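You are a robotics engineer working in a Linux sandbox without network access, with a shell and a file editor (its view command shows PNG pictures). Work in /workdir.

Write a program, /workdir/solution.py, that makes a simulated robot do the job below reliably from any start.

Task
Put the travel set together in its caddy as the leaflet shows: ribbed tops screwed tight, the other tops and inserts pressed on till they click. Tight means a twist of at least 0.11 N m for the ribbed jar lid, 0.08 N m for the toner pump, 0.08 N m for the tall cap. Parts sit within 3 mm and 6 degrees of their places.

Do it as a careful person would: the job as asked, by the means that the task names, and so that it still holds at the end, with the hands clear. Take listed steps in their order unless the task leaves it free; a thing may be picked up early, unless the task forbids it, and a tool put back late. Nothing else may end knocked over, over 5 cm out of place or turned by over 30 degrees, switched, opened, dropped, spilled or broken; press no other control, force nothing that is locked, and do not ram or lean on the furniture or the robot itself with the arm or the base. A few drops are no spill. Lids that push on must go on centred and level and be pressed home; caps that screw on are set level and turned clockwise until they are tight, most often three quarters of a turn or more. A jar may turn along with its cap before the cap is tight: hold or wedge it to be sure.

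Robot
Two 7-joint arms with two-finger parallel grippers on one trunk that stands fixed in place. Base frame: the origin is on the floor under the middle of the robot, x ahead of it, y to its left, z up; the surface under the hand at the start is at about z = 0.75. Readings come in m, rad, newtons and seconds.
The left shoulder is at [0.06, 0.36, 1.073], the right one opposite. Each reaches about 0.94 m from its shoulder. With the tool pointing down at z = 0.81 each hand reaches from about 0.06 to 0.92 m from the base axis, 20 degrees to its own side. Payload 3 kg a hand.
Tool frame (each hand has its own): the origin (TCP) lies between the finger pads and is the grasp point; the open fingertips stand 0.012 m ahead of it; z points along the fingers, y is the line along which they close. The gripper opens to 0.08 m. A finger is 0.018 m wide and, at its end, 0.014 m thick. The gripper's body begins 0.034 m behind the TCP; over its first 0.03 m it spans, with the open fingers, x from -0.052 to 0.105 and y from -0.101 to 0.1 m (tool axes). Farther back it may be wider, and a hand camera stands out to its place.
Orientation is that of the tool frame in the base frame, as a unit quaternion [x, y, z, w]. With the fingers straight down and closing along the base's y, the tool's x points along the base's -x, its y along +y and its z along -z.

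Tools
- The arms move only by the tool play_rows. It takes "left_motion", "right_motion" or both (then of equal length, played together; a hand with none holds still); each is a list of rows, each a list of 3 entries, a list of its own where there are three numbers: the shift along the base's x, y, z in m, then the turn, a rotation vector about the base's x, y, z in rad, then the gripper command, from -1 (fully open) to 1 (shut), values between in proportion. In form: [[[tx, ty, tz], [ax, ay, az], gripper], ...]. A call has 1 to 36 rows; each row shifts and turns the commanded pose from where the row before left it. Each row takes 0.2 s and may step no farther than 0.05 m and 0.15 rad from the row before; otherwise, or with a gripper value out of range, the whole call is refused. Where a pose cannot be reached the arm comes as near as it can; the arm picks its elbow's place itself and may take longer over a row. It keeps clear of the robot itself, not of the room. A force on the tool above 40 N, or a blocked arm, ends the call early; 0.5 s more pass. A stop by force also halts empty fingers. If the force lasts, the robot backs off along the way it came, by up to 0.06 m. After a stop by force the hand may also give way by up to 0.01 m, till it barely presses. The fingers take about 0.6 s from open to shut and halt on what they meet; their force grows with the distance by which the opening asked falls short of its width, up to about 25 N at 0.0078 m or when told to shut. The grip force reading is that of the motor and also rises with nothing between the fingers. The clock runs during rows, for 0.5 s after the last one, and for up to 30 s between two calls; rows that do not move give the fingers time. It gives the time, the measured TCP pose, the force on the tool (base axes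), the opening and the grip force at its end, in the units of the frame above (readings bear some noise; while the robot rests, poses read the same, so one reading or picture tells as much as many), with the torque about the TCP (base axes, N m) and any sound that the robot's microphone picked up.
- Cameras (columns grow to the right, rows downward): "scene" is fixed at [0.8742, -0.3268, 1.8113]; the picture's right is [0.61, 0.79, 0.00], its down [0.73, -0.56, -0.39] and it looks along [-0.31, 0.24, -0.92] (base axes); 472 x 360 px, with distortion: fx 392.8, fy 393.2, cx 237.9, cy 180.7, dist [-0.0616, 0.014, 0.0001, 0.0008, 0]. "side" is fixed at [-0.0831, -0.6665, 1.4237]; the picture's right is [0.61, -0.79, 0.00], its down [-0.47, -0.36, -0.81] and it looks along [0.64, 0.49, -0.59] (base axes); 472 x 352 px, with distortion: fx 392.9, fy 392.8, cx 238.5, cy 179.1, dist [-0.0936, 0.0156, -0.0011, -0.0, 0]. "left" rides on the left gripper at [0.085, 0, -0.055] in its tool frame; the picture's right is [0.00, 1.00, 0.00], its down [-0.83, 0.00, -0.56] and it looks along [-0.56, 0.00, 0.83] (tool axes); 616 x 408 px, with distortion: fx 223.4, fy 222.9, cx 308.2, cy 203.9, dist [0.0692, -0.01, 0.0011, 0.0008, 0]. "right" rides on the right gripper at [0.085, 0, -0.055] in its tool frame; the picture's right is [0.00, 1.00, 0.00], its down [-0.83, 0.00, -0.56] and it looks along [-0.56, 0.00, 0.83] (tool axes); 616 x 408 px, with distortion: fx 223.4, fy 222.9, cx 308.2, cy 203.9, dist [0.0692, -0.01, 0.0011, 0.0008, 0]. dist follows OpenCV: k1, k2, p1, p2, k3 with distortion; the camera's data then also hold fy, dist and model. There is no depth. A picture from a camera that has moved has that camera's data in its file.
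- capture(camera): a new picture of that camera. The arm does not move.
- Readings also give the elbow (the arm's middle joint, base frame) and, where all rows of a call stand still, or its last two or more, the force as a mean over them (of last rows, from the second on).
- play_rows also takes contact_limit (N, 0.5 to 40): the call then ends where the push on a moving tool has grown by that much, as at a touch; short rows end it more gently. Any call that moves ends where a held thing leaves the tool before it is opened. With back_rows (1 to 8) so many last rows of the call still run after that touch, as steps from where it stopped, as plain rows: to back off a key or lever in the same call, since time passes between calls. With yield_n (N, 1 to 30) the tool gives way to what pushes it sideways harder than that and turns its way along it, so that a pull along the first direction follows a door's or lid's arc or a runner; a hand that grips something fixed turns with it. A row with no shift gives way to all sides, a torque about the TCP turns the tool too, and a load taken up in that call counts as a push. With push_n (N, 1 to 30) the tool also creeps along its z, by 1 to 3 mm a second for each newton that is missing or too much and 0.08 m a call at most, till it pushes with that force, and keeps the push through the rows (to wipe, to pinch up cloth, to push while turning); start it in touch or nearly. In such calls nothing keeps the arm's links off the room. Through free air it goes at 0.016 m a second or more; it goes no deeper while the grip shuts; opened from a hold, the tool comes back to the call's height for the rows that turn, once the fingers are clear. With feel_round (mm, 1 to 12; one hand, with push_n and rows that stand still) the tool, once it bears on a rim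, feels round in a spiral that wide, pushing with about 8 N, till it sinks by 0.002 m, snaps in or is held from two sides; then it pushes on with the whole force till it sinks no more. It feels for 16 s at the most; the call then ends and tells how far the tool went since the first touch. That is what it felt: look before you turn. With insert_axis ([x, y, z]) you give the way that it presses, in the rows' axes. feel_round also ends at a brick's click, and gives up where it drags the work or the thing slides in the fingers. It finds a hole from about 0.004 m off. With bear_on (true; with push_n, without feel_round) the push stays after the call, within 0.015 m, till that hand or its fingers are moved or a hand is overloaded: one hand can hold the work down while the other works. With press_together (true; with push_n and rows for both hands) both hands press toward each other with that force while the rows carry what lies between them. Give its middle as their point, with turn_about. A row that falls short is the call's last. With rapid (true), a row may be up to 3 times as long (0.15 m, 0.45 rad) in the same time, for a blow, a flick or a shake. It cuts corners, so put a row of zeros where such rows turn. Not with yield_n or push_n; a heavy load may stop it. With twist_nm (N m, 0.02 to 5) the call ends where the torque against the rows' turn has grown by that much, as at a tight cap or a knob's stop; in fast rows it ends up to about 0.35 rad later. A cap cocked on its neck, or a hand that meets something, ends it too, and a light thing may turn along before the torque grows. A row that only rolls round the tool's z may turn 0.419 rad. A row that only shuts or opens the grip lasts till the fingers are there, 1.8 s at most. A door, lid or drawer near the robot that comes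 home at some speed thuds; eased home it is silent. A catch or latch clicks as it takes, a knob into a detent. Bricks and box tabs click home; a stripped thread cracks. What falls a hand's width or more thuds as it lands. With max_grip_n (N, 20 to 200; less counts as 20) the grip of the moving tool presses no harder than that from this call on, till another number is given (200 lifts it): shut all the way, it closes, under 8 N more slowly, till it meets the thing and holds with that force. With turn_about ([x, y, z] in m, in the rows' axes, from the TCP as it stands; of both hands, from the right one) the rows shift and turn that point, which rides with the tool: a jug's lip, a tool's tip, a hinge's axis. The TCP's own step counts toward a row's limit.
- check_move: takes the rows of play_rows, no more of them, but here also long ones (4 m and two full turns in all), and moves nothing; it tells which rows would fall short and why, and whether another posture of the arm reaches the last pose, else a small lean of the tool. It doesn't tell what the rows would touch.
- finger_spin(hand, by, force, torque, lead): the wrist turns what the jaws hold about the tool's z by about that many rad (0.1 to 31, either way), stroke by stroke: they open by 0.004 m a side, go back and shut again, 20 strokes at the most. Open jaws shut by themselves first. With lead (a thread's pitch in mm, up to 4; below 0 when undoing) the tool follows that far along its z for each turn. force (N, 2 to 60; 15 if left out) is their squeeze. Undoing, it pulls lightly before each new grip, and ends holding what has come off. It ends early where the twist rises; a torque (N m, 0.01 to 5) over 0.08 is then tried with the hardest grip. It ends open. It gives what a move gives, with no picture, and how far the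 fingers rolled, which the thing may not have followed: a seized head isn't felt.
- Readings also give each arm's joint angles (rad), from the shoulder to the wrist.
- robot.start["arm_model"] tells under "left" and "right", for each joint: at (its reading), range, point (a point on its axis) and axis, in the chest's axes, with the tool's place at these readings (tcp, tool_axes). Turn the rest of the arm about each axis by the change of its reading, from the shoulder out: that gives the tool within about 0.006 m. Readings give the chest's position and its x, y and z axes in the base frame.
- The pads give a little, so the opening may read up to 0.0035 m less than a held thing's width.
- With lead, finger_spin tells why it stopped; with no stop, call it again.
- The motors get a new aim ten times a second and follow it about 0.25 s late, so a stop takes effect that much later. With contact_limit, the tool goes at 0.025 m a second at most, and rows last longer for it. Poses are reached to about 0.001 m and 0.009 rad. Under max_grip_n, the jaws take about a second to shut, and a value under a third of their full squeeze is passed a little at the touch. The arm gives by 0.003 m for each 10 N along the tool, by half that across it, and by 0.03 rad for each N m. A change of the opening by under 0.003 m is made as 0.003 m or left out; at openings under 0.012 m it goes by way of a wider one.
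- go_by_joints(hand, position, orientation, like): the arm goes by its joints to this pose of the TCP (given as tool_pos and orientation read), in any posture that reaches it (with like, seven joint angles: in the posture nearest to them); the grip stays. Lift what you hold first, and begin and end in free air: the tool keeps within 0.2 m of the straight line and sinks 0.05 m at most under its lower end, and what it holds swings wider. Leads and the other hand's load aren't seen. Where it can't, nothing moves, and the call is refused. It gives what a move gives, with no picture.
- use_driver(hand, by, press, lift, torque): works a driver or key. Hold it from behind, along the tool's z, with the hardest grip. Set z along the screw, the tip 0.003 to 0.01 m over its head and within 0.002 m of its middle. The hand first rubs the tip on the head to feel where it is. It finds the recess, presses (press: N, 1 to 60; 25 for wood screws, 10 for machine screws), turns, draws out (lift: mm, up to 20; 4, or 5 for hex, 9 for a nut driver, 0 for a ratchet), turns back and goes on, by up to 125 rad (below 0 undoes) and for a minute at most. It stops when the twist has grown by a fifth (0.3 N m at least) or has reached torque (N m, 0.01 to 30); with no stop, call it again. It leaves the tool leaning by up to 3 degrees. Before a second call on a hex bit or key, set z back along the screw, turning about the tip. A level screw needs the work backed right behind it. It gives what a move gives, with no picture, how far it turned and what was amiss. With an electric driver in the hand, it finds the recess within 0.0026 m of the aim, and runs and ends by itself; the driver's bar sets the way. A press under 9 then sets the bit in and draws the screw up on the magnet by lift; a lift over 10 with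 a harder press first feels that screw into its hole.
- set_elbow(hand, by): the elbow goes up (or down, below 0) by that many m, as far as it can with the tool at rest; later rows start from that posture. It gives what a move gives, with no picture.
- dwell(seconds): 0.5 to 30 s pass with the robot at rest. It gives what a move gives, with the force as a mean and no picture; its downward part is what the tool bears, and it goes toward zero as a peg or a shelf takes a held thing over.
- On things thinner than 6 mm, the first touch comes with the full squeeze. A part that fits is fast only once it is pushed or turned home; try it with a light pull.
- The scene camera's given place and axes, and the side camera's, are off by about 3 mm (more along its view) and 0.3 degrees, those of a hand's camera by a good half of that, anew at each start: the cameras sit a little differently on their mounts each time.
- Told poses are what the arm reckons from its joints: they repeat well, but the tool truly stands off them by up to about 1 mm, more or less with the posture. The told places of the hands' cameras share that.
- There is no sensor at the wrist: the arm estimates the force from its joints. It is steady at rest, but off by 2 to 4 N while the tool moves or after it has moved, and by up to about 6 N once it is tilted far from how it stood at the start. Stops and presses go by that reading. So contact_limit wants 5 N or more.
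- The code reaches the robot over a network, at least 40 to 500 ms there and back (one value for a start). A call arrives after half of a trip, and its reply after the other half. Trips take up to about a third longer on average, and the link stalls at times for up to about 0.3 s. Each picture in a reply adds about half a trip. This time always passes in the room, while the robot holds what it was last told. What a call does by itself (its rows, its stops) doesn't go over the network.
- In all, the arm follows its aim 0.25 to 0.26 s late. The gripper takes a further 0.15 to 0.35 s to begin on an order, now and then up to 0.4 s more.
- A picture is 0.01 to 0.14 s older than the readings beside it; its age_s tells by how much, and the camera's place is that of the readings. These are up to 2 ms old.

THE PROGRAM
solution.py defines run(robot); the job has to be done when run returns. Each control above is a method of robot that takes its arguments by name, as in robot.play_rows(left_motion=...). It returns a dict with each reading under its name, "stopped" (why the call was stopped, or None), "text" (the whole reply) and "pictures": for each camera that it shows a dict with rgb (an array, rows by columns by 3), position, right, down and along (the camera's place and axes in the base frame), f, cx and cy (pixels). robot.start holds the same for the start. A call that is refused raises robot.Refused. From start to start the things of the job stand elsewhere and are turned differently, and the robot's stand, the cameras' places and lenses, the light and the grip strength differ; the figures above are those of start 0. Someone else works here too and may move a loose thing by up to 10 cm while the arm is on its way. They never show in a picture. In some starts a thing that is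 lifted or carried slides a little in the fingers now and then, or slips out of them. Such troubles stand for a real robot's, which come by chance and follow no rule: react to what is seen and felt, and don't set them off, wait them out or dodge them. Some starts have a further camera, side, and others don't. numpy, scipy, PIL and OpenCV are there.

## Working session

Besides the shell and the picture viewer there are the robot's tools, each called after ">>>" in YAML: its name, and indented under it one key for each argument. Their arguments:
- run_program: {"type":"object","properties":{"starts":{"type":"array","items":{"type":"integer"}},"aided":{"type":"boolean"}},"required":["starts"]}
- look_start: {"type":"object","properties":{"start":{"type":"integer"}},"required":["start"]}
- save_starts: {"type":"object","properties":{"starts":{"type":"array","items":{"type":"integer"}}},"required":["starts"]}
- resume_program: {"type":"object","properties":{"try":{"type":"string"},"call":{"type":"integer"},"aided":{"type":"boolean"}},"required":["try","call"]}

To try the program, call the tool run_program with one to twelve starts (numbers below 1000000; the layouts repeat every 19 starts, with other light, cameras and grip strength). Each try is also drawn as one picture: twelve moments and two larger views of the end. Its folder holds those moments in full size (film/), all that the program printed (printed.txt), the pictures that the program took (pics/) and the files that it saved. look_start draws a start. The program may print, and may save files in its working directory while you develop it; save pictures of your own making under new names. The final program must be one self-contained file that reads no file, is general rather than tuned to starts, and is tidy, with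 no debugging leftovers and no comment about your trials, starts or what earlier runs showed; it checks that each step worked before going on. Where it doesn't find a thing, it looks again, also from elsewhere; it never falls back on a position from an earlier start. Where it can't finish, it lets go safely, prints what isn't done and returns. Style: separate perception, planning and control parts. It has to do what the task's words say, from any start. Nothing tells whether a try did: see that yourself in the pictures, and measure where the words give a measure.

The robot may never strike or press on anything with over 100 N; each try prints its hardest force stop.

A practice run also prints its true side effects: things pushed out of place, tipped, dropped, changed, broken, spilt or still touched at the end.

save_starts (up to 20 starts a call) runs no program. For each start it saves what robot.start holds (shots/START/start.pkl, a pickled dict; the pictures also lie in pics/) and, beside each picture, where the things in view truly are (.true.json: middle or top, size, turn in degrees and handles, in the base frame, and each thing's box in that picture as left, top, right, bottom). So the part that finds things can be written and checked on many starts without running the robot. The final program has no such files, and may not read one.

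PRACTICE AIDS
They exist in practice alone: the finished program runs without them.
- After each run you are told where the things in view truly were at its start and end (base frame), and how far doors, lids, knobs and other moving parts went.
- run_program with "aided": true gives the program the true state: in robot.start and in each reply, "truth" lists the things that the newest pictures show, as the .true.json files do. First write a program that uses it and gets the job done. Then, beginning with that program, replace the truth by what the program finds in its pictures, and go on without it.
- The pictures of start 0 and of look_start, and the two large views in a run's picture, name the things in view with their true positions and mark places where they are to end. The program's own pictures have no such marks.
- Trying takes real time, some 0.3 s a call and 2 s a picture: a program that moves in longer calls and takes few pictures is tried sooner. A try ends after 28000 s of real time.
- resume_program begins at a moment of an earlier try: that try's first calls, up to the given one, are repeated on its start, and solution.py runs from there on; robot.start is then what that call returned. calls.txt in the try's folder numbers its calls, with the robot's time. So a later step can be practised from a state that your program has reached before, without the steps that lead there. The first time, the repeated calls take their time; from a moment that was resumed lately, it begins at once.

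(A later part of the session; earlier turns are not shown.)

>>> run_program:
  starts: [58,62,59,63,65,67,73,74,75,60,80,88]
  aided: true

```text
start 58: the program ran to its end; ended at 958 s after 519 calls; force stops 0; side effects: none; picture: runs/038_start58/film.png
truly, at the start (base frame, m): travel caddy middle [0.501, -0.047, 0.762], turned 22.0 degrees; square jar middle [0.483, 0.141, 0.776], turned 77.0 degrees; cream refill middle [0.472, 0.224, 0.779], turned 63.0 degrees; toner bottle middle [0.586, 0.091, 0.798], turned 170.0 degrees; lip balm middle [0.547, 0.257, 0.781], turned -90.0 degrees; roller bottle middle [0.583, 0.2, 0.788], turned -90.0 degrees; roller ball middle [0.558, -0.379, 0.766], turned -8.0 degrees; talc shaker middle [0.467, -0.221, 0.789], turned 56.0 degrees; brush handle middle [0.471, -0.4, 0.783], turned 49.0 degrees; ribbed jar lid middle [0.415, 0.123, 0.767], turned -90.0 degrees; toner pump middle [0.649, 0.242, 0.763], turned -5.0 degrees; pump button middle [0.397, 0.244, 0.763], turned -65.0 degrees; narrow cover middle [0.441, 0.311, 0.768], turned 35.0 degrees; balm cap middle [0.382, 0.308, 0.767], turned -80.0 degrees; ball holder middle [0.531, 0.206, 0.766], turned -36.0 degrees; tall cap middle [0.573, -0.312, 0.774], turned 7.0 degrees
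truly, at the end (base frame, m): travel caddy middle [0.502, -0.046, 0.762], turned 21.0 degrees; square jar middle [0.451, -0.102, 0.776], turned 23.0 degrees; cream refill middle [0.45, -0.102, 0.783], turned 53.0 degrees; toner bottle middle [0.426, -0.039, 0.798], turned 110.0 degrees; lip balm middle [0.514, -0.079, 0.781], turned -116.0 degrees; roller bottle middle [0.489, -0.014, 0.788], turned -170.0 degrees; roller ball middle [0.489, -0.014, 0.833], turned -42.0 degrees; talc shaker middle [0.553, 0.01, 0.789], turned 96.0 degrees; brush handle middle [0.577, -0.054, 0.783], turned 60.0 degrees; ribbed jar lid middle [0.451, -0.102, 0.8], turned 161.0 degrees; toner pump middle [0.426, -0.039, 0.815], turned 11.0 degrees; pump button middle [0.426, -0.039, 0.857], turned -127.0 degrees; narrow cover middle [0.426, -0.039, 0.857], turned -41.0 degrees; balm cap middle [0.514, -0.079, 0.8], turned -169.0 degrees; ball holder middle [0.489, -0.014, 0.823], turned 180.0 degrees; tall cap middle [0.489, -0.014, 0.831], turned -140.0 degrees
t=958 cpu=59 setbacks=2 The travel set is complete.

start 62: the program ran to its end; ended at 1124 s after 544 calls; force stops 0; side effects: none; picture: runs/038_start62/film.png
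truly, at the start (base frame, m): travel caddy middle [0.603, -0.186, 0.762], turned -73.0 degrees; square jar middle [0.607, 0.009, 0.776], turned 76.0 degrees; cream refill middle [0.547, 0.092, 0.779], turned -168.0 degrees; toner bottle middle [0.709, 0.067, 0.798], turned 163.0 degrees; lip balm middle [0.694, 0.17, 0.781], turned 88.0 degrees; roller bottle middle [0.585, 0.178, 0.788], turned -36.0 degrees; roller ball middle [0.53, -0.341, 0.766], turned 145.0 degrees; talc shaker middle [0.497, -0.413, 0.789], turned -120.0 degrees; brush handle middle [0.55, -0.499, 0.783], turned -163.0 degrees; ribbed jar lid middle [0.515, 0.023, 0.767], turned -90.0 degrees; toner pump middle [0.714, 0.22, 0.769], turned 78.0 degrees; pump button middle [0.649, 0.159, 0.763], turned -59.0 degrees; narrow cover middle [0.477, 0.202, 0.768], turned 75.0 degrees; balm cap middle [0.665, 0.248, 0.767], turned 151.0 degrees; ball holder middle [0.595, 0.1, 0.766], turned -90.0 degrees; tall cap middle [0.687, -0.493, 0.774], turned -108.0 degrees
truly, at the end (base frame, m): travel caddy middle [0.606, -0.186, 0.762], turned -74.0 degrees; square jar middle [0.555, -0.129, 0.776], turned 106.0 degrees; cream refill middle [0.555, -0.129, 0.783], turned -172.0 degrees; toner bottle middle [0.621, -0.111, 0.798], turned -165.0 degrees; lip balm middle [0.574, -0.195, 0.781], turned 83.0 degrees; roller bottle middle [0.639, -0.176, 0.788], turned 138.0 degrees; roller ball middle [0.638, -0.176, 0.833], turned 8.0 degrees; talc shaker middle [0.657, -0.242, 0.789], turned -131.0 degrees; brush handle middle [0.592, -0.26, 0.783], turned -121.0 degrees; ribbed jar lid middle [0.555, -0.129, 0.8], turned 139.0 degrees; toner pump middle [0.621, -0.111, 0.815], turned -155.0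 degrees; pump button middle [0.621, -0.111, 0.857], turned -58.0 degrees; narrow cover middle [0.621, -0.111, 0.857], turned 59.0 degrees; balm cap middle [0.574, -0.195, 0.8], turned 109.0 degrees; ball holder middle [0.639, -0.176, 0.823], turned 106.0 degrees; tall cap middle [0.639, -0.176, 0.831], turned 53.0 degrees
t=1124 cpu=66 setbacks=2 The travel set is complete.

start 59: the program ran to its end; ended at 849 s after 475 calls; force stops 0; side effects: none; picture: runs/038_start59/film.png
truly, at the start (base frame, m): travel caddy middle [0.557, -0.102, 0.762], turned -93.0 degrees; square jar middle [0.514, 0.055, 0.776], turned -175.0 degrees; cream refill middle [0.389, 0.123, 0.779], turned -168.0 degrees; toner bottle middle [0.602, 0.198, 0.798], turned 93.0 degrees; lip balm middle [0.576, 0.09, 0.781], turned -180.0 degrees; roller bottle middle [0.543, 0.182, 0.788], turned 123.0 degrees; roller ball middle [0.479, -0.325, 0.766], turned -46.0 degrees; talc shaker middle [0.599, -0.318, 0.789], turned 16.0 degrees; brush handle middle [0.397, -0.435, 0.783], turned 161.0 degrees; ribbed jar lid middle [0.411, 0.03, 0.767], turned -155.0 degrees; toner pump middle [0.524, 0.292, 0.769], turned -59.0 degrees; pump button middle [0.438, 0.214, 0.763], turned 90.0 degrees; narrow cover middle [0.443, 0.269, 0.768], turned -59.0 degrees; balm cap middle [0.387, 0.281, 0.767], turned 30.0 degrees; ball holder middle [0.434, 0.172, 0.766], turned -23.0 degrees; tall cap middle [0.47, -0.382, 0.774], turned 142.0 degrees
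truly, at the end (base frame, m): travel caddy middle [0.558, -0.101, 0.762], turned -94.0 degrees; square jar middle [0.529, -0.031, 0.776], turned 175.0 degrees; cream refill middle [0.529, -0.031, 0.783], turned 172.0 degrees; toner bottle middle [0.598, -0.035, 0.798], turned 86.0 degrees; lip balm middle [0.524, -0.098, 0.781], turned 180.0 degrees; roller bottle middle [0.591, -0.103, 0.788], turned -4.0 degrees; roller ball middle [0.592, -0.103, 0.833], turned -95.0 degrees; talc shaker middle [0.587, -0.171, 0.789], turned 19.0 degrees; brush handle middle [0.519, -0.166, 0.783], turned 176.0 degrees; ribbed jar lid middle [0.529, -0.031, 0.8], turned 137.0 degrees; toner pump middle [0.598, -0.035, 0.815], turned 74.0 degrees; pump button middle [0.598, -0.035, 0.857], turned 69.0 degrees; narrow cover middle [0.598, -0.035, 0.857], turned -65.0 degrees; balm cap middle [0.524, -0.098, 0.8], turned 18.0 degrees; ball holder middle [0.591, -0.103, 0.823], turned -161.0 degrees; tall cap middle [0.591, -0.103, 0.831], turned -9.0 degrees
t=849 cpu=58 setbacks=0 The travel set is complete.

start 63: the program ran to its end; ended at 1184 s after 563 calls; force stops 0; side effects: none; picture: runs/038_start63/film.png
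truly, at the start (base frame, m): travel caddy middle [0.494, -0.01, 0.762], turned -83.0 degrees; square jar middle [0.5, 0.215, 0.776], turned -8.0 degrees; cream refill middle [0.502, 0.151, 0.779], turned 23.0 degrees; toner bottle middle [0.575, 0.19, 0.798], turned -92.0 degrees; lip balm middle [0.568, 0.331, 0.781], turned -17.0 degrees; roller bottle middle [0.562, 0.242, 0.788], turned 97.0 degrees; roller ball middle [0.53, -0.352, 0.766], turned -17.0 degrees; talc shaker middle [0.549, -0.13, 0.783], turned 12.0 degrees; brush handle middle [0.609, -0.154, 0.777], turned 173.0 degrees; ribbed jar lid middle [0.403, 0.162, 0.767], turned -152.0 degrees; toner pump middle [0.501, 0.422, 0.763], turned -55.0 degrees; pump button middle [0.609, 0.322, 0.763], turned 116.0 degrees; narrow cover middle [0.636, 0.387, 0.763], turned 85.0 degrees; balm cap middle [0.619, 0.121, 0.761], turned -131.0 degrees; ball holder middle [0.514, 0.318, 0.766], turned 77.0 degrees; tall cap middle [0.392, -0.194, 0.774], turned -52.0 degrees
truly, at the end (base frame, m): travel caddy middle [0.495, -0.01, 0.762], turned -84.0 degrees; square jar middle [0.455, 0.054, 0.776], turned -84.0 degrees; cream refill middle [0.455, 0.054, 0.783], turned 5.0 degrees; toner bottle middle [0.522, 0.062, 0.798], turned -83.0 degrees; lip balm middle [0.461, -0.013, 0.781], turned -48.0 degrees; roller bottle middle [0.529, -0.007, 0.788], turned -49.0 degrees; roller ball middle [0.529, -0.007, 0.833], turned -80.0 degrees; talc shaker middle [0.535, -0.074, 0.789], turned -19.0 degrees; brush handle middle [0.468, -0.081, 0.783], turned -169.0 degrees; ribbed jar lid middle [0.455, 0.054, 0.8], turned 97.0 degrees; toner pump middle [0.522, 0.062, 0.815], turned -91.0 degrees; pump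 button middle [0.522, 0.062, 0.857], turned 63.0 degrees; narrow cover middle [0.522, 0.062, 0.857], turned -47.0 degrees; balm cap middle [0.461, -0.013, 0.8], turned -171.0 degrees; ball holder middle [0.529, -0.007, 0.823], turned -54.0 degrees; tall cap middle [0.529, -0.007, 0.831], turned 144.0 degrees
t=1183 cpu=100 setbacks=1 The travel set is complete.

start 65: the program ran to its end; ended at 1297 s after 633 calls; force stops 0; side effects: none; picture: runs/038_start65/film.png
truly, at the start (base frame, m): travel caddy middle [0.548, -0.129, 0.762], turned -91.0 degrees; square jar middle [0.487, 0.053, 0.776], turned 111.0 degrees; cream refill middle [0.398, 0.17, 0.779], turned -158.0 degrees; toner bottle middle [0.567, 0.085, 0.798], turned -88.0 degrees; lip balm middle [0.548, 0.194, 0.781], turned 152.0 degrees; roller bottle middle [0.466, 0.167, 0.788], turned 113.0 degrees; roller ball middle [0.473, -0.304, 0.766], turned -14.0 degrees; talc shaker middle [0.459, -0.455, 0.789], turned 121.0 degrees; brush handle middle [0.517, -0.272, 0.783], turned 107.0 degrees; ribbed jar lid middle [0.4, 0.079, 0.767], turned -88.0 degrees; toner pump middle [0.569, 0.328, 0.763], turned 71.0 degrees; pump button middle [0.407, 0.224, 0.763], turned -143.0 degrees; narrow cover middle [0.424, 0.329, 0.763], turned 2.0 degrees; balm cap middle [0.512, 0.272, 0.767], turned 44.0 degrees; ball holder middle [0.565, 0.015, 0.76], turned -6.0 degrees; tall cap middle [0.535, -0.353, 0.774], turned 82.0 degrees
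truly, at the end (base frame, m): travel caddy middle [0.549, -0.129, 0.762], turned -92.0 degrees; square jar middle [0.517, -0.06, 0.776], turned 178.0 degrees; cream refill middle [0.518, -0.06, 0.783], turned 173.0 degrees; toner bottle middle [0.586, -0.061, 0.798], turned -92.0 degrees; lip balm middle [0.516, -0.127, 0.781], turned 127.0 degrees; roller bottle middle [0.583, -0.129, 0.788], turned -49.0 degrees; roller ball middle [0.582, -0.129, 0.833], turned -88.0 degrees; talc shaker middle [0.581, -0.197, 0.789], turned 134.0 degrees; brush handle middle [0.514, -0.195, 0.783], turned 130.0 degrees; ribbed jar lid middle [0.517, -0.06, 0.8], turned 167.0 degrees; toner pump middle [0.586, -0.061, 0.815], turned 142.0 degrees; pump button middle [0.586, -0.061, 0.857], turned -166.0 degrees; narrow cover middle [0.586, -0.061, 0.857], turned -171.0 degrees; balm cap middle [0.516, -0.127, 0.8], turned -158.0 degrees; ball holder middle [0.583, -0.129, 0.823], turned -130.0 degrees; tall cap middle [0.583, -0.129, 0.831], turned -69.0 degrees
t=1297 cpu=94 setbacks=3 The travel set is complete.

start 67: the program ran to its end; ended at 981 s after 506 calls; force stops 0; side effects: none; picture: runs/038_start67/film.png
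truly, at the start (base frame, m): travel caddy middle [0.55, -0.071, 0.762], turned -89.0 degrees; square jar middle [0.5, 0.123, 0.776], turned -90.0 degrees; cream refill middle [0.427, 0.213, 0.779], turned -135.0 degrees; toner bottle middle [0.594, 0.086, 0.798], turned 96.0 degrees; lip balm middle [0.529, 0.061, 0.775], turned 39.0 degrees; roller bottle middle [0.58, 0.181, 0.788], turned 33.0 degrees; roller ball middle [0.499, -0.316, 0.766], turned 137.0 degrees; talc shaker middle [0.555, -0.223, 0.789], turned 96.0 degrees; brush handle middle [0.57, -0.404, 0.783], turned -124.0 degrees; ribbed jar lid middle [0.404, 0.115, 0.767], turned -96.0 degrees; toner pump middle [0.616, 0.242, 0.763], turned -174.0 degrees; pump button middle [0.434, 0.275, 0.763], turned 158.0 degrees; narrow cover middle [0.533, 0.311, 0.768], turned 177.0 degrees; balm cap middle [0.414, 0.311, 0.767], turned -86.0 degrees; ball holder middle [0.521, 0.225, 0.766], turned -134.0 degrees; tall cap middle [0.394, -0.201, 0.768], turned -63.0 degrees
truly, at the end (base frame, m): travel caddy middle [0.55, -0.072, 0.762], turned -91.0 degrees; square jar middle [0.518, -0.004, 0.776], turned 179.0 degrees; cream refill middle [0.518, -0.004, 0.783], turned -138.0 degrees; toner bottle middle [0.587, -0.006, 0.798], turned 89.0 degrees; lip balm middle [0.517, -0.071, 0.781], turned 34.0 degrees; roller bottle middle [0.585, -0.073, 0.788], turned 111.0 degrees; roller ball middle [0.585, -0.073, 0.833], turned -75.0 degrees; talc shaker middle [0.583, -0.14, 0.789], turned 108.0 degrees; brush handle middle [0.516, -0.139, 0.783], turned -70.0 degrees; ribbed jar lid middle [0.518, -0.004, 0.8], turned 157.0 degrees; toner pump middle [0.587, -0.006, 0.815], turned 12.0 degrees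; pump button middle [0.587, -0.006, 0.857], turned 94.0 degrees; narrow cover middle [0.587, -0.006, 0.857], turned 148.0 degrees; balm cap middle [0.517, -0.071, 0.8], turned -139.0 degrees; ball holder middle [0.585, -0.073, 0.823], turned -8.0 degrees; tall cap middle [0.585, -0.073, 0.831], turned -12.0 degrees
t=981 cpu=54 setbacks=0 The travel set is complete.

start 73: the program ran to its end; ended at 2738 s after 1152 calls; force stops 0; side effects: ts cover is still touched; picture: runs/038_start73/film.png
truly, at the start (base frame, m): travel caddy middle [0.59, -0.02, 0.762], turned -90.0 degrees; square jar middle [0.526, 0.248, 0.776], turned 179.0 degrees; cream refill middle [0.571, 0.17, 0.779], turned 108.0 degrees; toner bottle middle [0.634, 0.134, 0.798], turned 107.0 degrees; lip balm middle [0.586, 0.24, 0.781], turned -115.0 degrees; roller bottle middle [0.656, 0.287, 0.788], turned -170.0 degrees; roller ball middle [0.487, -0.231, 0.766], turned 20.0 degrees; talc shaker middle [0.49, -0.332, 0.789], turned 86.0 degrees; brush handle middle [0.622, -0.154, 0.777], turned 102.0 degrees; ribbed jar lid middle [0.465, 0.173, 0.767], turned -90.0 degrees; toner pump middle [0.455, 0.345, 0.769], turned -72.0 degrees; pump button middle [0.584, 0.319, 0.763], turned -11.0 degrees; narrow cover middle [0.524, 0.372, 0.768], turned 154.0 degrees; balm cap middle [0.405, 0.404, 0.76], turned 68.0 degrees; ball holder middle [0.439, 0.112, 0.76], turned 163.0 degrees; tall cap middle [0.504, -0.157, 0.772], turned 110.0 degrees
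truly, at the end (base frame, m): travel caddy middle [0.589, -0.02, 0.762], turned -91.0 degrees; square jar middle [0.557, 0.049, 0.776], turned 179.0 degrees; cream refill middle [0.557, 0.049, 0.783], turned 88.0 degrees; toner bottle middle [0.624, 0.047, 0.798], turned 89.0 degrees; lip balm middle [0.556, -0.019, 0.781], turned -155.0 degrees; roller bottle middle [0.725, 0.285, 0.767], turned 51.0 degrees; roller ball middle [0.487, -0.231, 0.766], turned 20.0 degrees; talc shaker middle [0.623, -0.089, 0.789], turned 66.0 degrees; brush handle middle [0.555, -0.087, 0.783], turned 116.0 degrees; ribbed jar lid middle [0.557, 0.049, 0.8], turned -178.0 degrees; toner pump middle [0.483, 0.171, 0.769], turned -127.0 degrees; pump button middle [0.583, 0.316, 0.763], turned -9.0 degrees; narrow cover middle [0.522, 0.367, 0.768], turned 156.0 degrees; balm cap middle [0.556, -0.019, 0.8], turned -85.0 degrees; ball holder middle [0.439, 0.112, 0.76], turned 163.0 degrees; tall cap middle [0.504, -0.157, 0.772], turned 110.0 degrees
t=2738 cpu=542 setbacks=49 Not done: wide cover, roller bottle, ball holder, toner pump, roller ball, pump button, ta

start 74: the program ran to its end; ended at 1050 s after 567 calls; force stops 0; side effects: none; picture: runs/038_start74/film.png
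truly, at the start (base frame, m): travel caddy middle [0.491, -0.014, 0.762], turned 156.0 degrees; square jar middle [0.62, 0.191, 0.776], turned 65.0 degrees; cream refill middle [0.547, 0.172, 0.779], turned 151.0 degrees; toner bottle middle [0.477, 0.245, 0.798], turned -136.0 degrees; lip balm middle [0.549, 0.09, 0.76], turned 0.0 degrees; roller bottle middle [0.584, 0.308, 0.788], turned -14.0 degrees; roller ball middle [0.396, -0.315, 0.766], turned -35.0 degrees; talc shaker middle [0.549, -0.327, 0.789], turned 102.0 degrees; brush handle middle [0.464, -0.218, 0.783], turned -155.0 degrees; ribbed jar lid middle [0.415, 0.173, 0.767], turned -90.0 degrees; toner pump middle [0.47, 0.354, 0.769], turned -91.0 degrees; pump button middle [0.389, 0.293, 0.763], turned 43.0 degrees; narrow cover middle [0.366, 0.401, 0.765], turned -2.0 degrees; balm cap middle [0.496, 0.418, 0.76], turned 178.0 degrees; ball holder middle [0.554, 0.233, 0.766], turned -99.0 degrees; tall cap middle [0.53, -0.21, 0.774], turned -54.0 degrees
truly, at the end (base frame, m): travel caddy middle [0.493, -0.012, 0.762], turned 154.0 degrees; square jar middle [0.568, -0.011, 0.776], turned 66.0 degrees; cream refill middle [0.569, -0.011, 0.783], turned 114.0 degrees; toner bottle middle [0.54, -0.073, 0.798], turned 154.0 degrees; lip balm middle [0.508, 0.019, 0.781], turned -136.0 degrees; roller bottle middle [0.478, -0.042, 0.788], turned -150.0 degrees; roller ball middle [0.478, -0.043, 0.833], turned 171.0 degrees; talc shaker middle [0.417, -0.013, 0.789], turned 175.0 degrees; brush handle middle [0.447, 0.049, 0.783], turned -138.0 degrees; ribbed jar lid middle [0.568, -0.011, 0.8], turned 122.0 degrees; toner pump middle [0.54, -0.073, 0.815], turned -22.0 degrees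; pump button middle [0.54, -0.073, 0.857], turned 40.0 degrees; narrow cover middle [0.54, -0.073, 0.857], turned -56.0 degrees; balm cap middle [0.508, 0.019, 0.8], turned 18.0 degrees; ball holder middle [0.478, -0.042, 0.823], turned 64.0 degrees; tall cap middle [0.478, -0.042, 0.831], turned 76.0 degrees
t=1050 cpu=75 setbacks=0 The travel set is complete.

start 75: the program ran to its end; ended at 1046 s after 558 calls; force stops 0; side effects: none; picture: runs/038_start75/film.png
truly, at the start (base frame, m): travel caddy middle [0.579, -0.084, 0.762], turned -91.0 degrees; square jar middle [0.55, 0.123, 0.776], turned -90.0 degrees; cream refill middle [0.46, 0.195, 0.779], turned -90.0 degrees; toner bottle middle [0.512, 0.216, 0.798], turned -91.0 degrees; lip balm middle [0.608, 0.104, 0.781], turned 43.0 degrees; roller bottle middle [0.593, 0.253, 0.788], turned -161.0 degrees; roller ball middle [0.596, -0.233, 0.766], turned -131.0 degrees; talc shaker middle [0.656, -0.242, 0.789], turned 84.0 degrees; brush handle middle [0.52, -0.358, 0.783], turned -98.0 degrees; ribbed jar lid middle [0.475, 0.076, 0.767], turned 173.0 degrees; toner pump middle [0.604, 0.305, 0.769], turned -159.0 degrees; pump button middle [0.5, 0.261, 0.763], turned 54.0 degrees; narrow cover middle [0.498, 0.314, 0.768], turned -53.0 degrees; balm cap middle [0.414, 0.164, 0.764], turned 171.0 degrees; ball holder middle [0.653, 0.215, 0.766], turned 70.0 degrees; tall cap middle [0.489, -0.297, 0.774], turned 165.0 degrees
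truly, at the end (base frame, m): travel caddy middle [0.58, -0.085, 0.762], turned -92.0 degrees; square jar middle [0.549, -0.015, 0.776], turned -92.0 degrees; cream refill middle [0.548, -0.015, 0.783], turned -138.0 degrees; toner bottle middle [0.616, -0.018, 0.798], turned -93.0 degrees; lip balm middle [0.546, -0.083, 0.781], turned 20.0 degrees; roller bottle middle [0.614, -0.086, 0.788], turned -47.0 degrees; roller ball middle [0.614, -0.086, 0.833], turned 6.0 degrees; talc shaker middle [0.611, -0.154, 0.789], turned 100.0 degrees; brush handle middle [0.544, -0.151, 0.783], turned -66.0 degrees; ribbed jar lid middle [0.549, -0.015, 0.8], turned 94.0 degrees; toner pump middle [0.616, -0.018, 0.815], turned -90.0 degrees; pump button middle [0.616, -0.018, 0.857], turned 56.0 degrees; narrow cover middle [0.616, -0.018, 0.857], turned -58.0 degrees; balm cap middle [0.546, -0.083, 0.8], turned 142.0 degrees; ball holder middle [0.614, -0.086, 0.823], turned 149.0 degrees; tall cap middle [0.614, -0.086, 0.831], turned -114.0 degrees
t=1046 cpu=57 setbacks=0 The travel set is complete.

start 60: the program ran to its end; ended at 952 s after 532 calls; force stops 0; side effects: none; picture: runs/038_start60/film.png
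truly, at the start (base frame, m): travel caddy middle [0.49, -0.116, 0.762], turned 117.0 degrees; square jar middle [0.484, 0.093, 0.776], turned 155.0 degrees; cream refill middle [0.435, 0.169, 0.779], turned 167.0 degrees; toner bottle middle [0.609, 0.207, 0.798], turned 175.0 degrees; lip balm middle [0.503, 0.194, 0.781], turned -37.0 degrees; roller bottle middle [0.583, 0.15, 0.788], turned -90.0 degrees; roller ball middle [0.46, -0.269, 0.766], turned 12.0 degrees; talc shaker middle [0.577, -0.288, 0.789], turned 24.0 degrees; brush handle middle [0.544, -0.358, 0.783], turned 49.0 degrees; ribbed jar lid middle [0.415, 0.073, 0.767], turned -90.0 degrees; toner pump middle [0.526, 0.269, 0.769], turned 20.0 degrees; pump button middle [0.41, 0.21, 0.763], turned -90.0 degrees; narrow cover middle [0.637, 0.089, 0.764], turned -99.0 degrees; balm cap middle [0.483, 0.286, 0.767], turned 89.0 degrees; ball holder middle [0.563, 0.099, 0.766], turned 82.0 degrees; tall cap middle [0.395, -0.427, 0.774], turned -29.0 degrees
truly, at the end (base frame, m): travel caddy middle [0.493, -0.115, 0.762], turned 117.0 degrees; square jar middle [0.554, -0.16, 0.776], turned 117.0 degrees; cream refill middle [0.554, -0.16, 0.783], turned 133.0 degrees; toner bottle middle [0.494, -0.191, 0.798], turned -155.0 degrees; lip balm middle [0.524, -0.099, 0.781], turned -47.0 degrees; roller bottle middle [0.463, -0.13, 0.788], turned 140.0 degrees; roller ball middle [0.462, -0.131, 0.833], turned -93.0 degrees; talc shaker middle [0.432, -0.069, 0.789], turned 75.0 degrees; brush handle middle [0.493, -0.039, 0.783], turned 116.0 degrees; ribbed jar lid middle [0.554, -0.16, 0.8], turned 152.0 degrees; toner pump middle [0.494, -0.191, 0.815], turned -24.0 degrees;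 pump button middle [0.494, -0.191, 0.857], turned -96.0 degrees; narrow cover middle [0.494, -0.191, 0.857], turned -125.0 degrees; balm cap middle [0.524, -0.099, 0.8], turned 49.0 degrees; ball holder middle [0.463, -0.13, 0.823], turned -67.0 degrees; tall cap middle [0.463, -0.13, 0.831], turned -151.0 degrees
t=952 cpu=61 setbacks=0 The travel set is complete.

start 80: the program ran to its end; ended at 1064 s after 574 calls; force stops 0; side effects: none; picture: runs/038_start80/film.png
truly, at the start (base frame, m): travel caddy middle [0.627, -0.022, 0.762], turned -91.0 degrees; square jar middle [0.578, 0.125, 0.776], turned -84.0 degrees; cream refill middle [0.615, 0.306, 0.779], turned 85.0 degrees; toner bottle middle [0.674, 0.101, 0.786], turned -92.0 degrees; lip balm middle [0.639, 0.26, 0.781], turned 169.0 degrees; roller bottle middle [0.712, 0.245, 0.788], turned 110.0 degrees; roller ball middle [0.529, -0.298, 0.766], turned 88.0 degrees; talc shaker middle [0.699, -0.232, 0.789], turned -173.0 degrees; brush handle middle [0.529, -0.147, 0.762], turned 54.0 degrees; ribbed jar lid middle [0.531, 0.227, 0.767], turned 96.0 degrees; toner pump middle [0.721, 0.356, 0.769], turned 132.0 degrees; pump button middle [0.543, 0.281, 0.763], turned -176.0 degrees; narrow cover middle [0.506, 0.393, 0.768], turned -102.0 degrees; balm cap middle [0.622, 0.385, 0.767], turned 154.0 degrees; ball holder middle [0.566, 0.338, 0.766], turned 179.0 degrees; tall cap middle [0.493, -0.166, 0.773], turned -143.0 degrees
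truly, at the end (base frame, m): travel caddy middle [0.627, -0.023, 0.762], turned -92.0 degrees; square jar middle [0.596, 0.046, 0.776], turned -93.0 degrees; cream refill middle [0.596, 0.047, 0.783], turned 36.0 degrees; toner bottle middle [0.664, 0.042, 0.798], turned -92.0 degrees; lip balm middle [0.593, -0.022, 0.781], turned 121.0 degrees; roller bottle middle [0.661, -0.025, 0.788], turned -76.0 degrees; roller ball middle [0.661, -0.025, 0.833], turned 51.0 degrees; talc shaker middle [0.658, -0.093, 0.789], turned -153.0 degrees; brush handle middle [0.591, -0.09, 0.783], turned 179.0 degrees; ribbed jar lid middle [0.596, 0.046, 0.8], turned -20.0 degrees; toner pump middle [0.664, 0.042, 0.815], turned -95.0 degrees; pump button middle [0.664, 0.042, 0.857], turned -158.0 degrees; narrow cover middle [0.664, 0.042, 0.857], turned -172.0 degrees; balm cap middle [0.593, -0.022, 0.8], turned -169.0 degrees; ball holder middle [0.661, -0.025, 0.823], turned -3.0 degrees; tall cap middle [0.661, -0.025, 0.831], turned 22.0 degrees
t=1064 cpu=79 setbacks=2 The travel set is complete.

start 88: the program ran to its end; ended at 1070 s after 545 calls; force stops 0; side effects: none; picture: runs/038_start88/film.png
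truly, at the start (base frame, m): travel caddy middle [0.63, 0.067, 0.762], turned 169.0 degrees; square jar middle [0.621, 0.205, 0.776], turned -70.0 degrees; cream refill middle [0.548, 0.315, 0.779], turned -154.0 degrees; toner bottle middle [0.712, 0.193, 0.798], turned -22.0 degrees; lip balm middle [0.664, 0.377, 0.781], turned -146.0 degrees; roller bottle middle [0.741, 0.318, 0.778], turned 60.0 degrees; roller ball middle [0.63, -0.308, 0.766], turned 160.0 degrees; talc shaker middle [0.49, -0.302, 0.789], turned 162.0 degrees; brush handle middle [0.635, -0.216, 0.783], turned -162.0 degrees; ribbed jar lid middle [0.494, 0.211, 0.767], turned -148.0 degrees; toner pump middle [0.716, 0.412, 0.763], turned -150.0 degrees; pump button middle [0.623, 0.265, 0.763], turned -153.0 degrees; narrow cover middle [0.491, 0.433, 0.768], turned -51.0 degrees; balm cap middle [0.658, 0.448, 0.767], turned -142.0 degrees; ball holder middle [0.635, 0.318, 0.766], turned -64.0 degrees; tall cap middle [0.566, -0.1, 0.768], turned -1.0 degrees
truly, at the end (base frame, m): travel caddy middle [0.631, 0.069, 0.762], turned 167.0 degrees; square jar middle [0.705, 0.087, 0.776], turned -12.0 degrees; cream refill middle [0.705, 0.087, 0.783], turned -146.0 degrees; toner bottle middle [0.689, 0.021, 0.798], turned -14.0 degrees; lip balm middle [0.638, 0.101, 0.781], turned 166.0 degrees; roller bottle middle [0.624, 0.035, 0.788], turned 110.0 degrees; roller ball middle [0.624, 0.036, 0.833], turned 60.0 degrees; talc shaker middle [0.557, 0.05, 0.789], turned -178.0 degrees; brush handle middle [0.571, 0.116, 0.783], turned -122.0 degrees; ribbed jar lid middle [0.705, 0.087, 0.8], turned 146.0 degrees; toner pump middle [0.689, 0.021, 0.815], turned 6.0 degrees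; pump button middle [0.689, 0.021, 0.857], turned 174.0 degrees; narrow cover middle [0.689, 0.021, 0.857], turned -46.0 degrees; balm cap middle [0.638, 0.101, 0.8], turned 121.0 degrees; ball holder middle [0.624, 0.035, 0.823], turned 127.0 degrees; tall cap middle [0.624, 0.035, 0.831], turned 124.0 degrees
t=1070 cpu=74 setbacks=1 The travel set is complete.
```

```bash
cd /workdir && python summ.py 38_73 | cut -c1-5200
```

```text
== 38_73 grip 29: 125 STOP stopped in row 5 (right hand): the held thing left the tool; the comma | 125 Setback: the wide cover slipped out of the fingers. | 125 search ('wide cover',) | 131 found wide cover p=[ 643. -434.  763.] tilt 0 | 135 Setback: the talc cap has been moved. | 135 search ('talc cap',) | 141 found talc cap p=[ 584. -337.  766.] tilt 0 | 149 STOP stopped in row 14 (right hand): the held thing left the tool; the comm | 149 Setback: the wide cover slipped out of the fingers. | 149 search ('wide cover',) | 155 found wide cover p=[ 586. -144.  766.] tilt 90 | 155 plan wide cover:  floor w25 | 164 Setback: the fingers did not get hold of the wide cover. | 164 plan wide cover:  floor w25 | 172 t343 confirm wide cover False: p=[ 585. -144.  766.] tilt 90 -> none | 172 Setback: the wide cover has been moved. | 198 found wide cover none | 198 search ('wide cover',) | 204 found wide cover none | 214 found wide cover none | 225 found wide cover none | 230 t481 measure_seated wide cover none | 230 unseen socket wide cover | 230 plan balm cap:  floor w20 | 235 plan balm cap:  floor w20 | 243 Setback: the fingers did not get hold of the balm cap. | 243 plan balm cap:  floor w20 | 249 Setback: the fingers met something on their way to the balm cap. | 249 plan balm cap:  floor w20 | 257 Setback: the fingers did not get hold of the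 balm cap. | 257 plan balm cap:  floor w20 | 265 Setback: the fingers did not get hold of the balm cap. | 265 plan balm cap:  floor w20 | 271 Setback: the fingers met something on their way to the balm cap. | 298 found wide cover none | 298 search ('wide cover',) | 304 found wide cover none | 314 found wide cover none | 327 found wide cover none | 332 t729 measure_seated wide cover none | 332 unseen socket wide cover | 332 plan balm cap:  floor w20 | 337 plan balm cap:  floor w20 | 345 Setback: the fingers did not get hold of the balm cap. | 345 plan balm cap:  floor w20 | 351 Setback: the fingers met something on their way to the balm cap. | 351 plan balm cap:  floor w20 | 357 Setback: the fingers met something on their way to the balm cap. | 357 plan balm cap:  floor w20 | 361 Setback: the balm cap is not quite where it seemed to be. | 361 plan balm cap:  floor w23 | 366 Setback: the balm cap is not quite where it seemed to be. | screw lid True 465/450 z800 | 440 Setback: the fingers did not get hold of the roller bottle. | 448 Setback: the fingers did not get hold of the roller bottle. | 456 Setback: the fingers did not get hold of the roller bottle. | 464 Setback: the fingers did not get hold of the roller bottle. | 472 Setback: the fingers did not get hold of the roller bottle. | 501 found wide cover none | 501 search ('wide cover',) | 507 found wide cover none | 517 found wide cover none | 530 found wide cover none | 535 t1180 measure_seated wide cover none | 535 unseen socket wide cover | 545 Setback: the fingers did not get hold of the roller bottle. | 555 Setback: the fingers did not get hold of the roller bottle. | 563 Setback: the fingers did not get hold of the roller bottle. | 571 Setback: the fingers did not get hold of the roller bottle. | 579 Setback: the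 fingers did not get hold of the roller bottle. | 587 Setback: the fingers did not get hold of the toner bottle. | 624 plan toner pump:  stand w27 | 634 Setback: the fingers did not get hold of the toner pump. | 634 plan toner pump:  stand w27 | 642 Setback: the fingers did not get hold of the toner pump. | 642 plan toner pump:  stand w27 | 650 Setback: the fingers did not get hold of the toner pump. | 650 plan toner pump:  stand w27 | 658 Setback: the fingers did not get hold of the toner pump. | 658 plan toner pump:  stand w27 | 669 t1500 grip_seen toner pump d=[ 2.4 17.8 -2.2] rot 17.7 | 670 Setback: the toner pump has slid in the fingers. | 670 put_aside ('left',) | 674 CLING toner pump | 713 found wide cover none | talc cap p=[ 584. -337.  767.] tilt 0 | roller ball e=[ 1.1 -0.2 -0.3] tilt 0/0 | tall cap e=[ 0.8 -0.1 -0.6] tilt 14/13 | 713 search ('wide cover',) | 719 found wide cover none | 729 found wide cover p=[ 747. -598.  770.] tilt 61 | 729 plan toner pump:  stand w27 | 740 Setback: the fingers did not get hold of the toner pump. | 740 plan toner pump:  stand w27 | 746 Setback: the fingers met something on their way to the toner pump. | 746 plan toner pump:  stand w27 | 754 Setback: the fingers did not get hold of the toner pump. | 754 plan toner pump:  stand w27 | 760 Setback: the fingers met something on their way to the toner pump. | 760 plan toner pump:  stand w27 | 768 Setback: the fingers did not get hold of the toner pump. | 787 plan wide cover:  floor w32 | 791 t1787 confirm wide cover False: p=[ 747. -598.  770.] tilt 61 -> none | 791 Setback: the wide cover has been moved. | 791 search ('wide cover',) | 797 found wide cover none | 807 found wide cover none | 818 found wide cover none | 823 t1855 measure_seated wide cover none | 823 unseen socket wide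 cover | 849 found wide cover none | roller ball e=[ 0.9 -0.2 -0.3] tilt 0/0 | tall cap e=[ 1.  -0.1 -0.5] tilt 14/13 | 849 search ('wide cover',) | 855 found wide cover none | 865 found wide cover none | 878 found wide cover none | 883 t199
```

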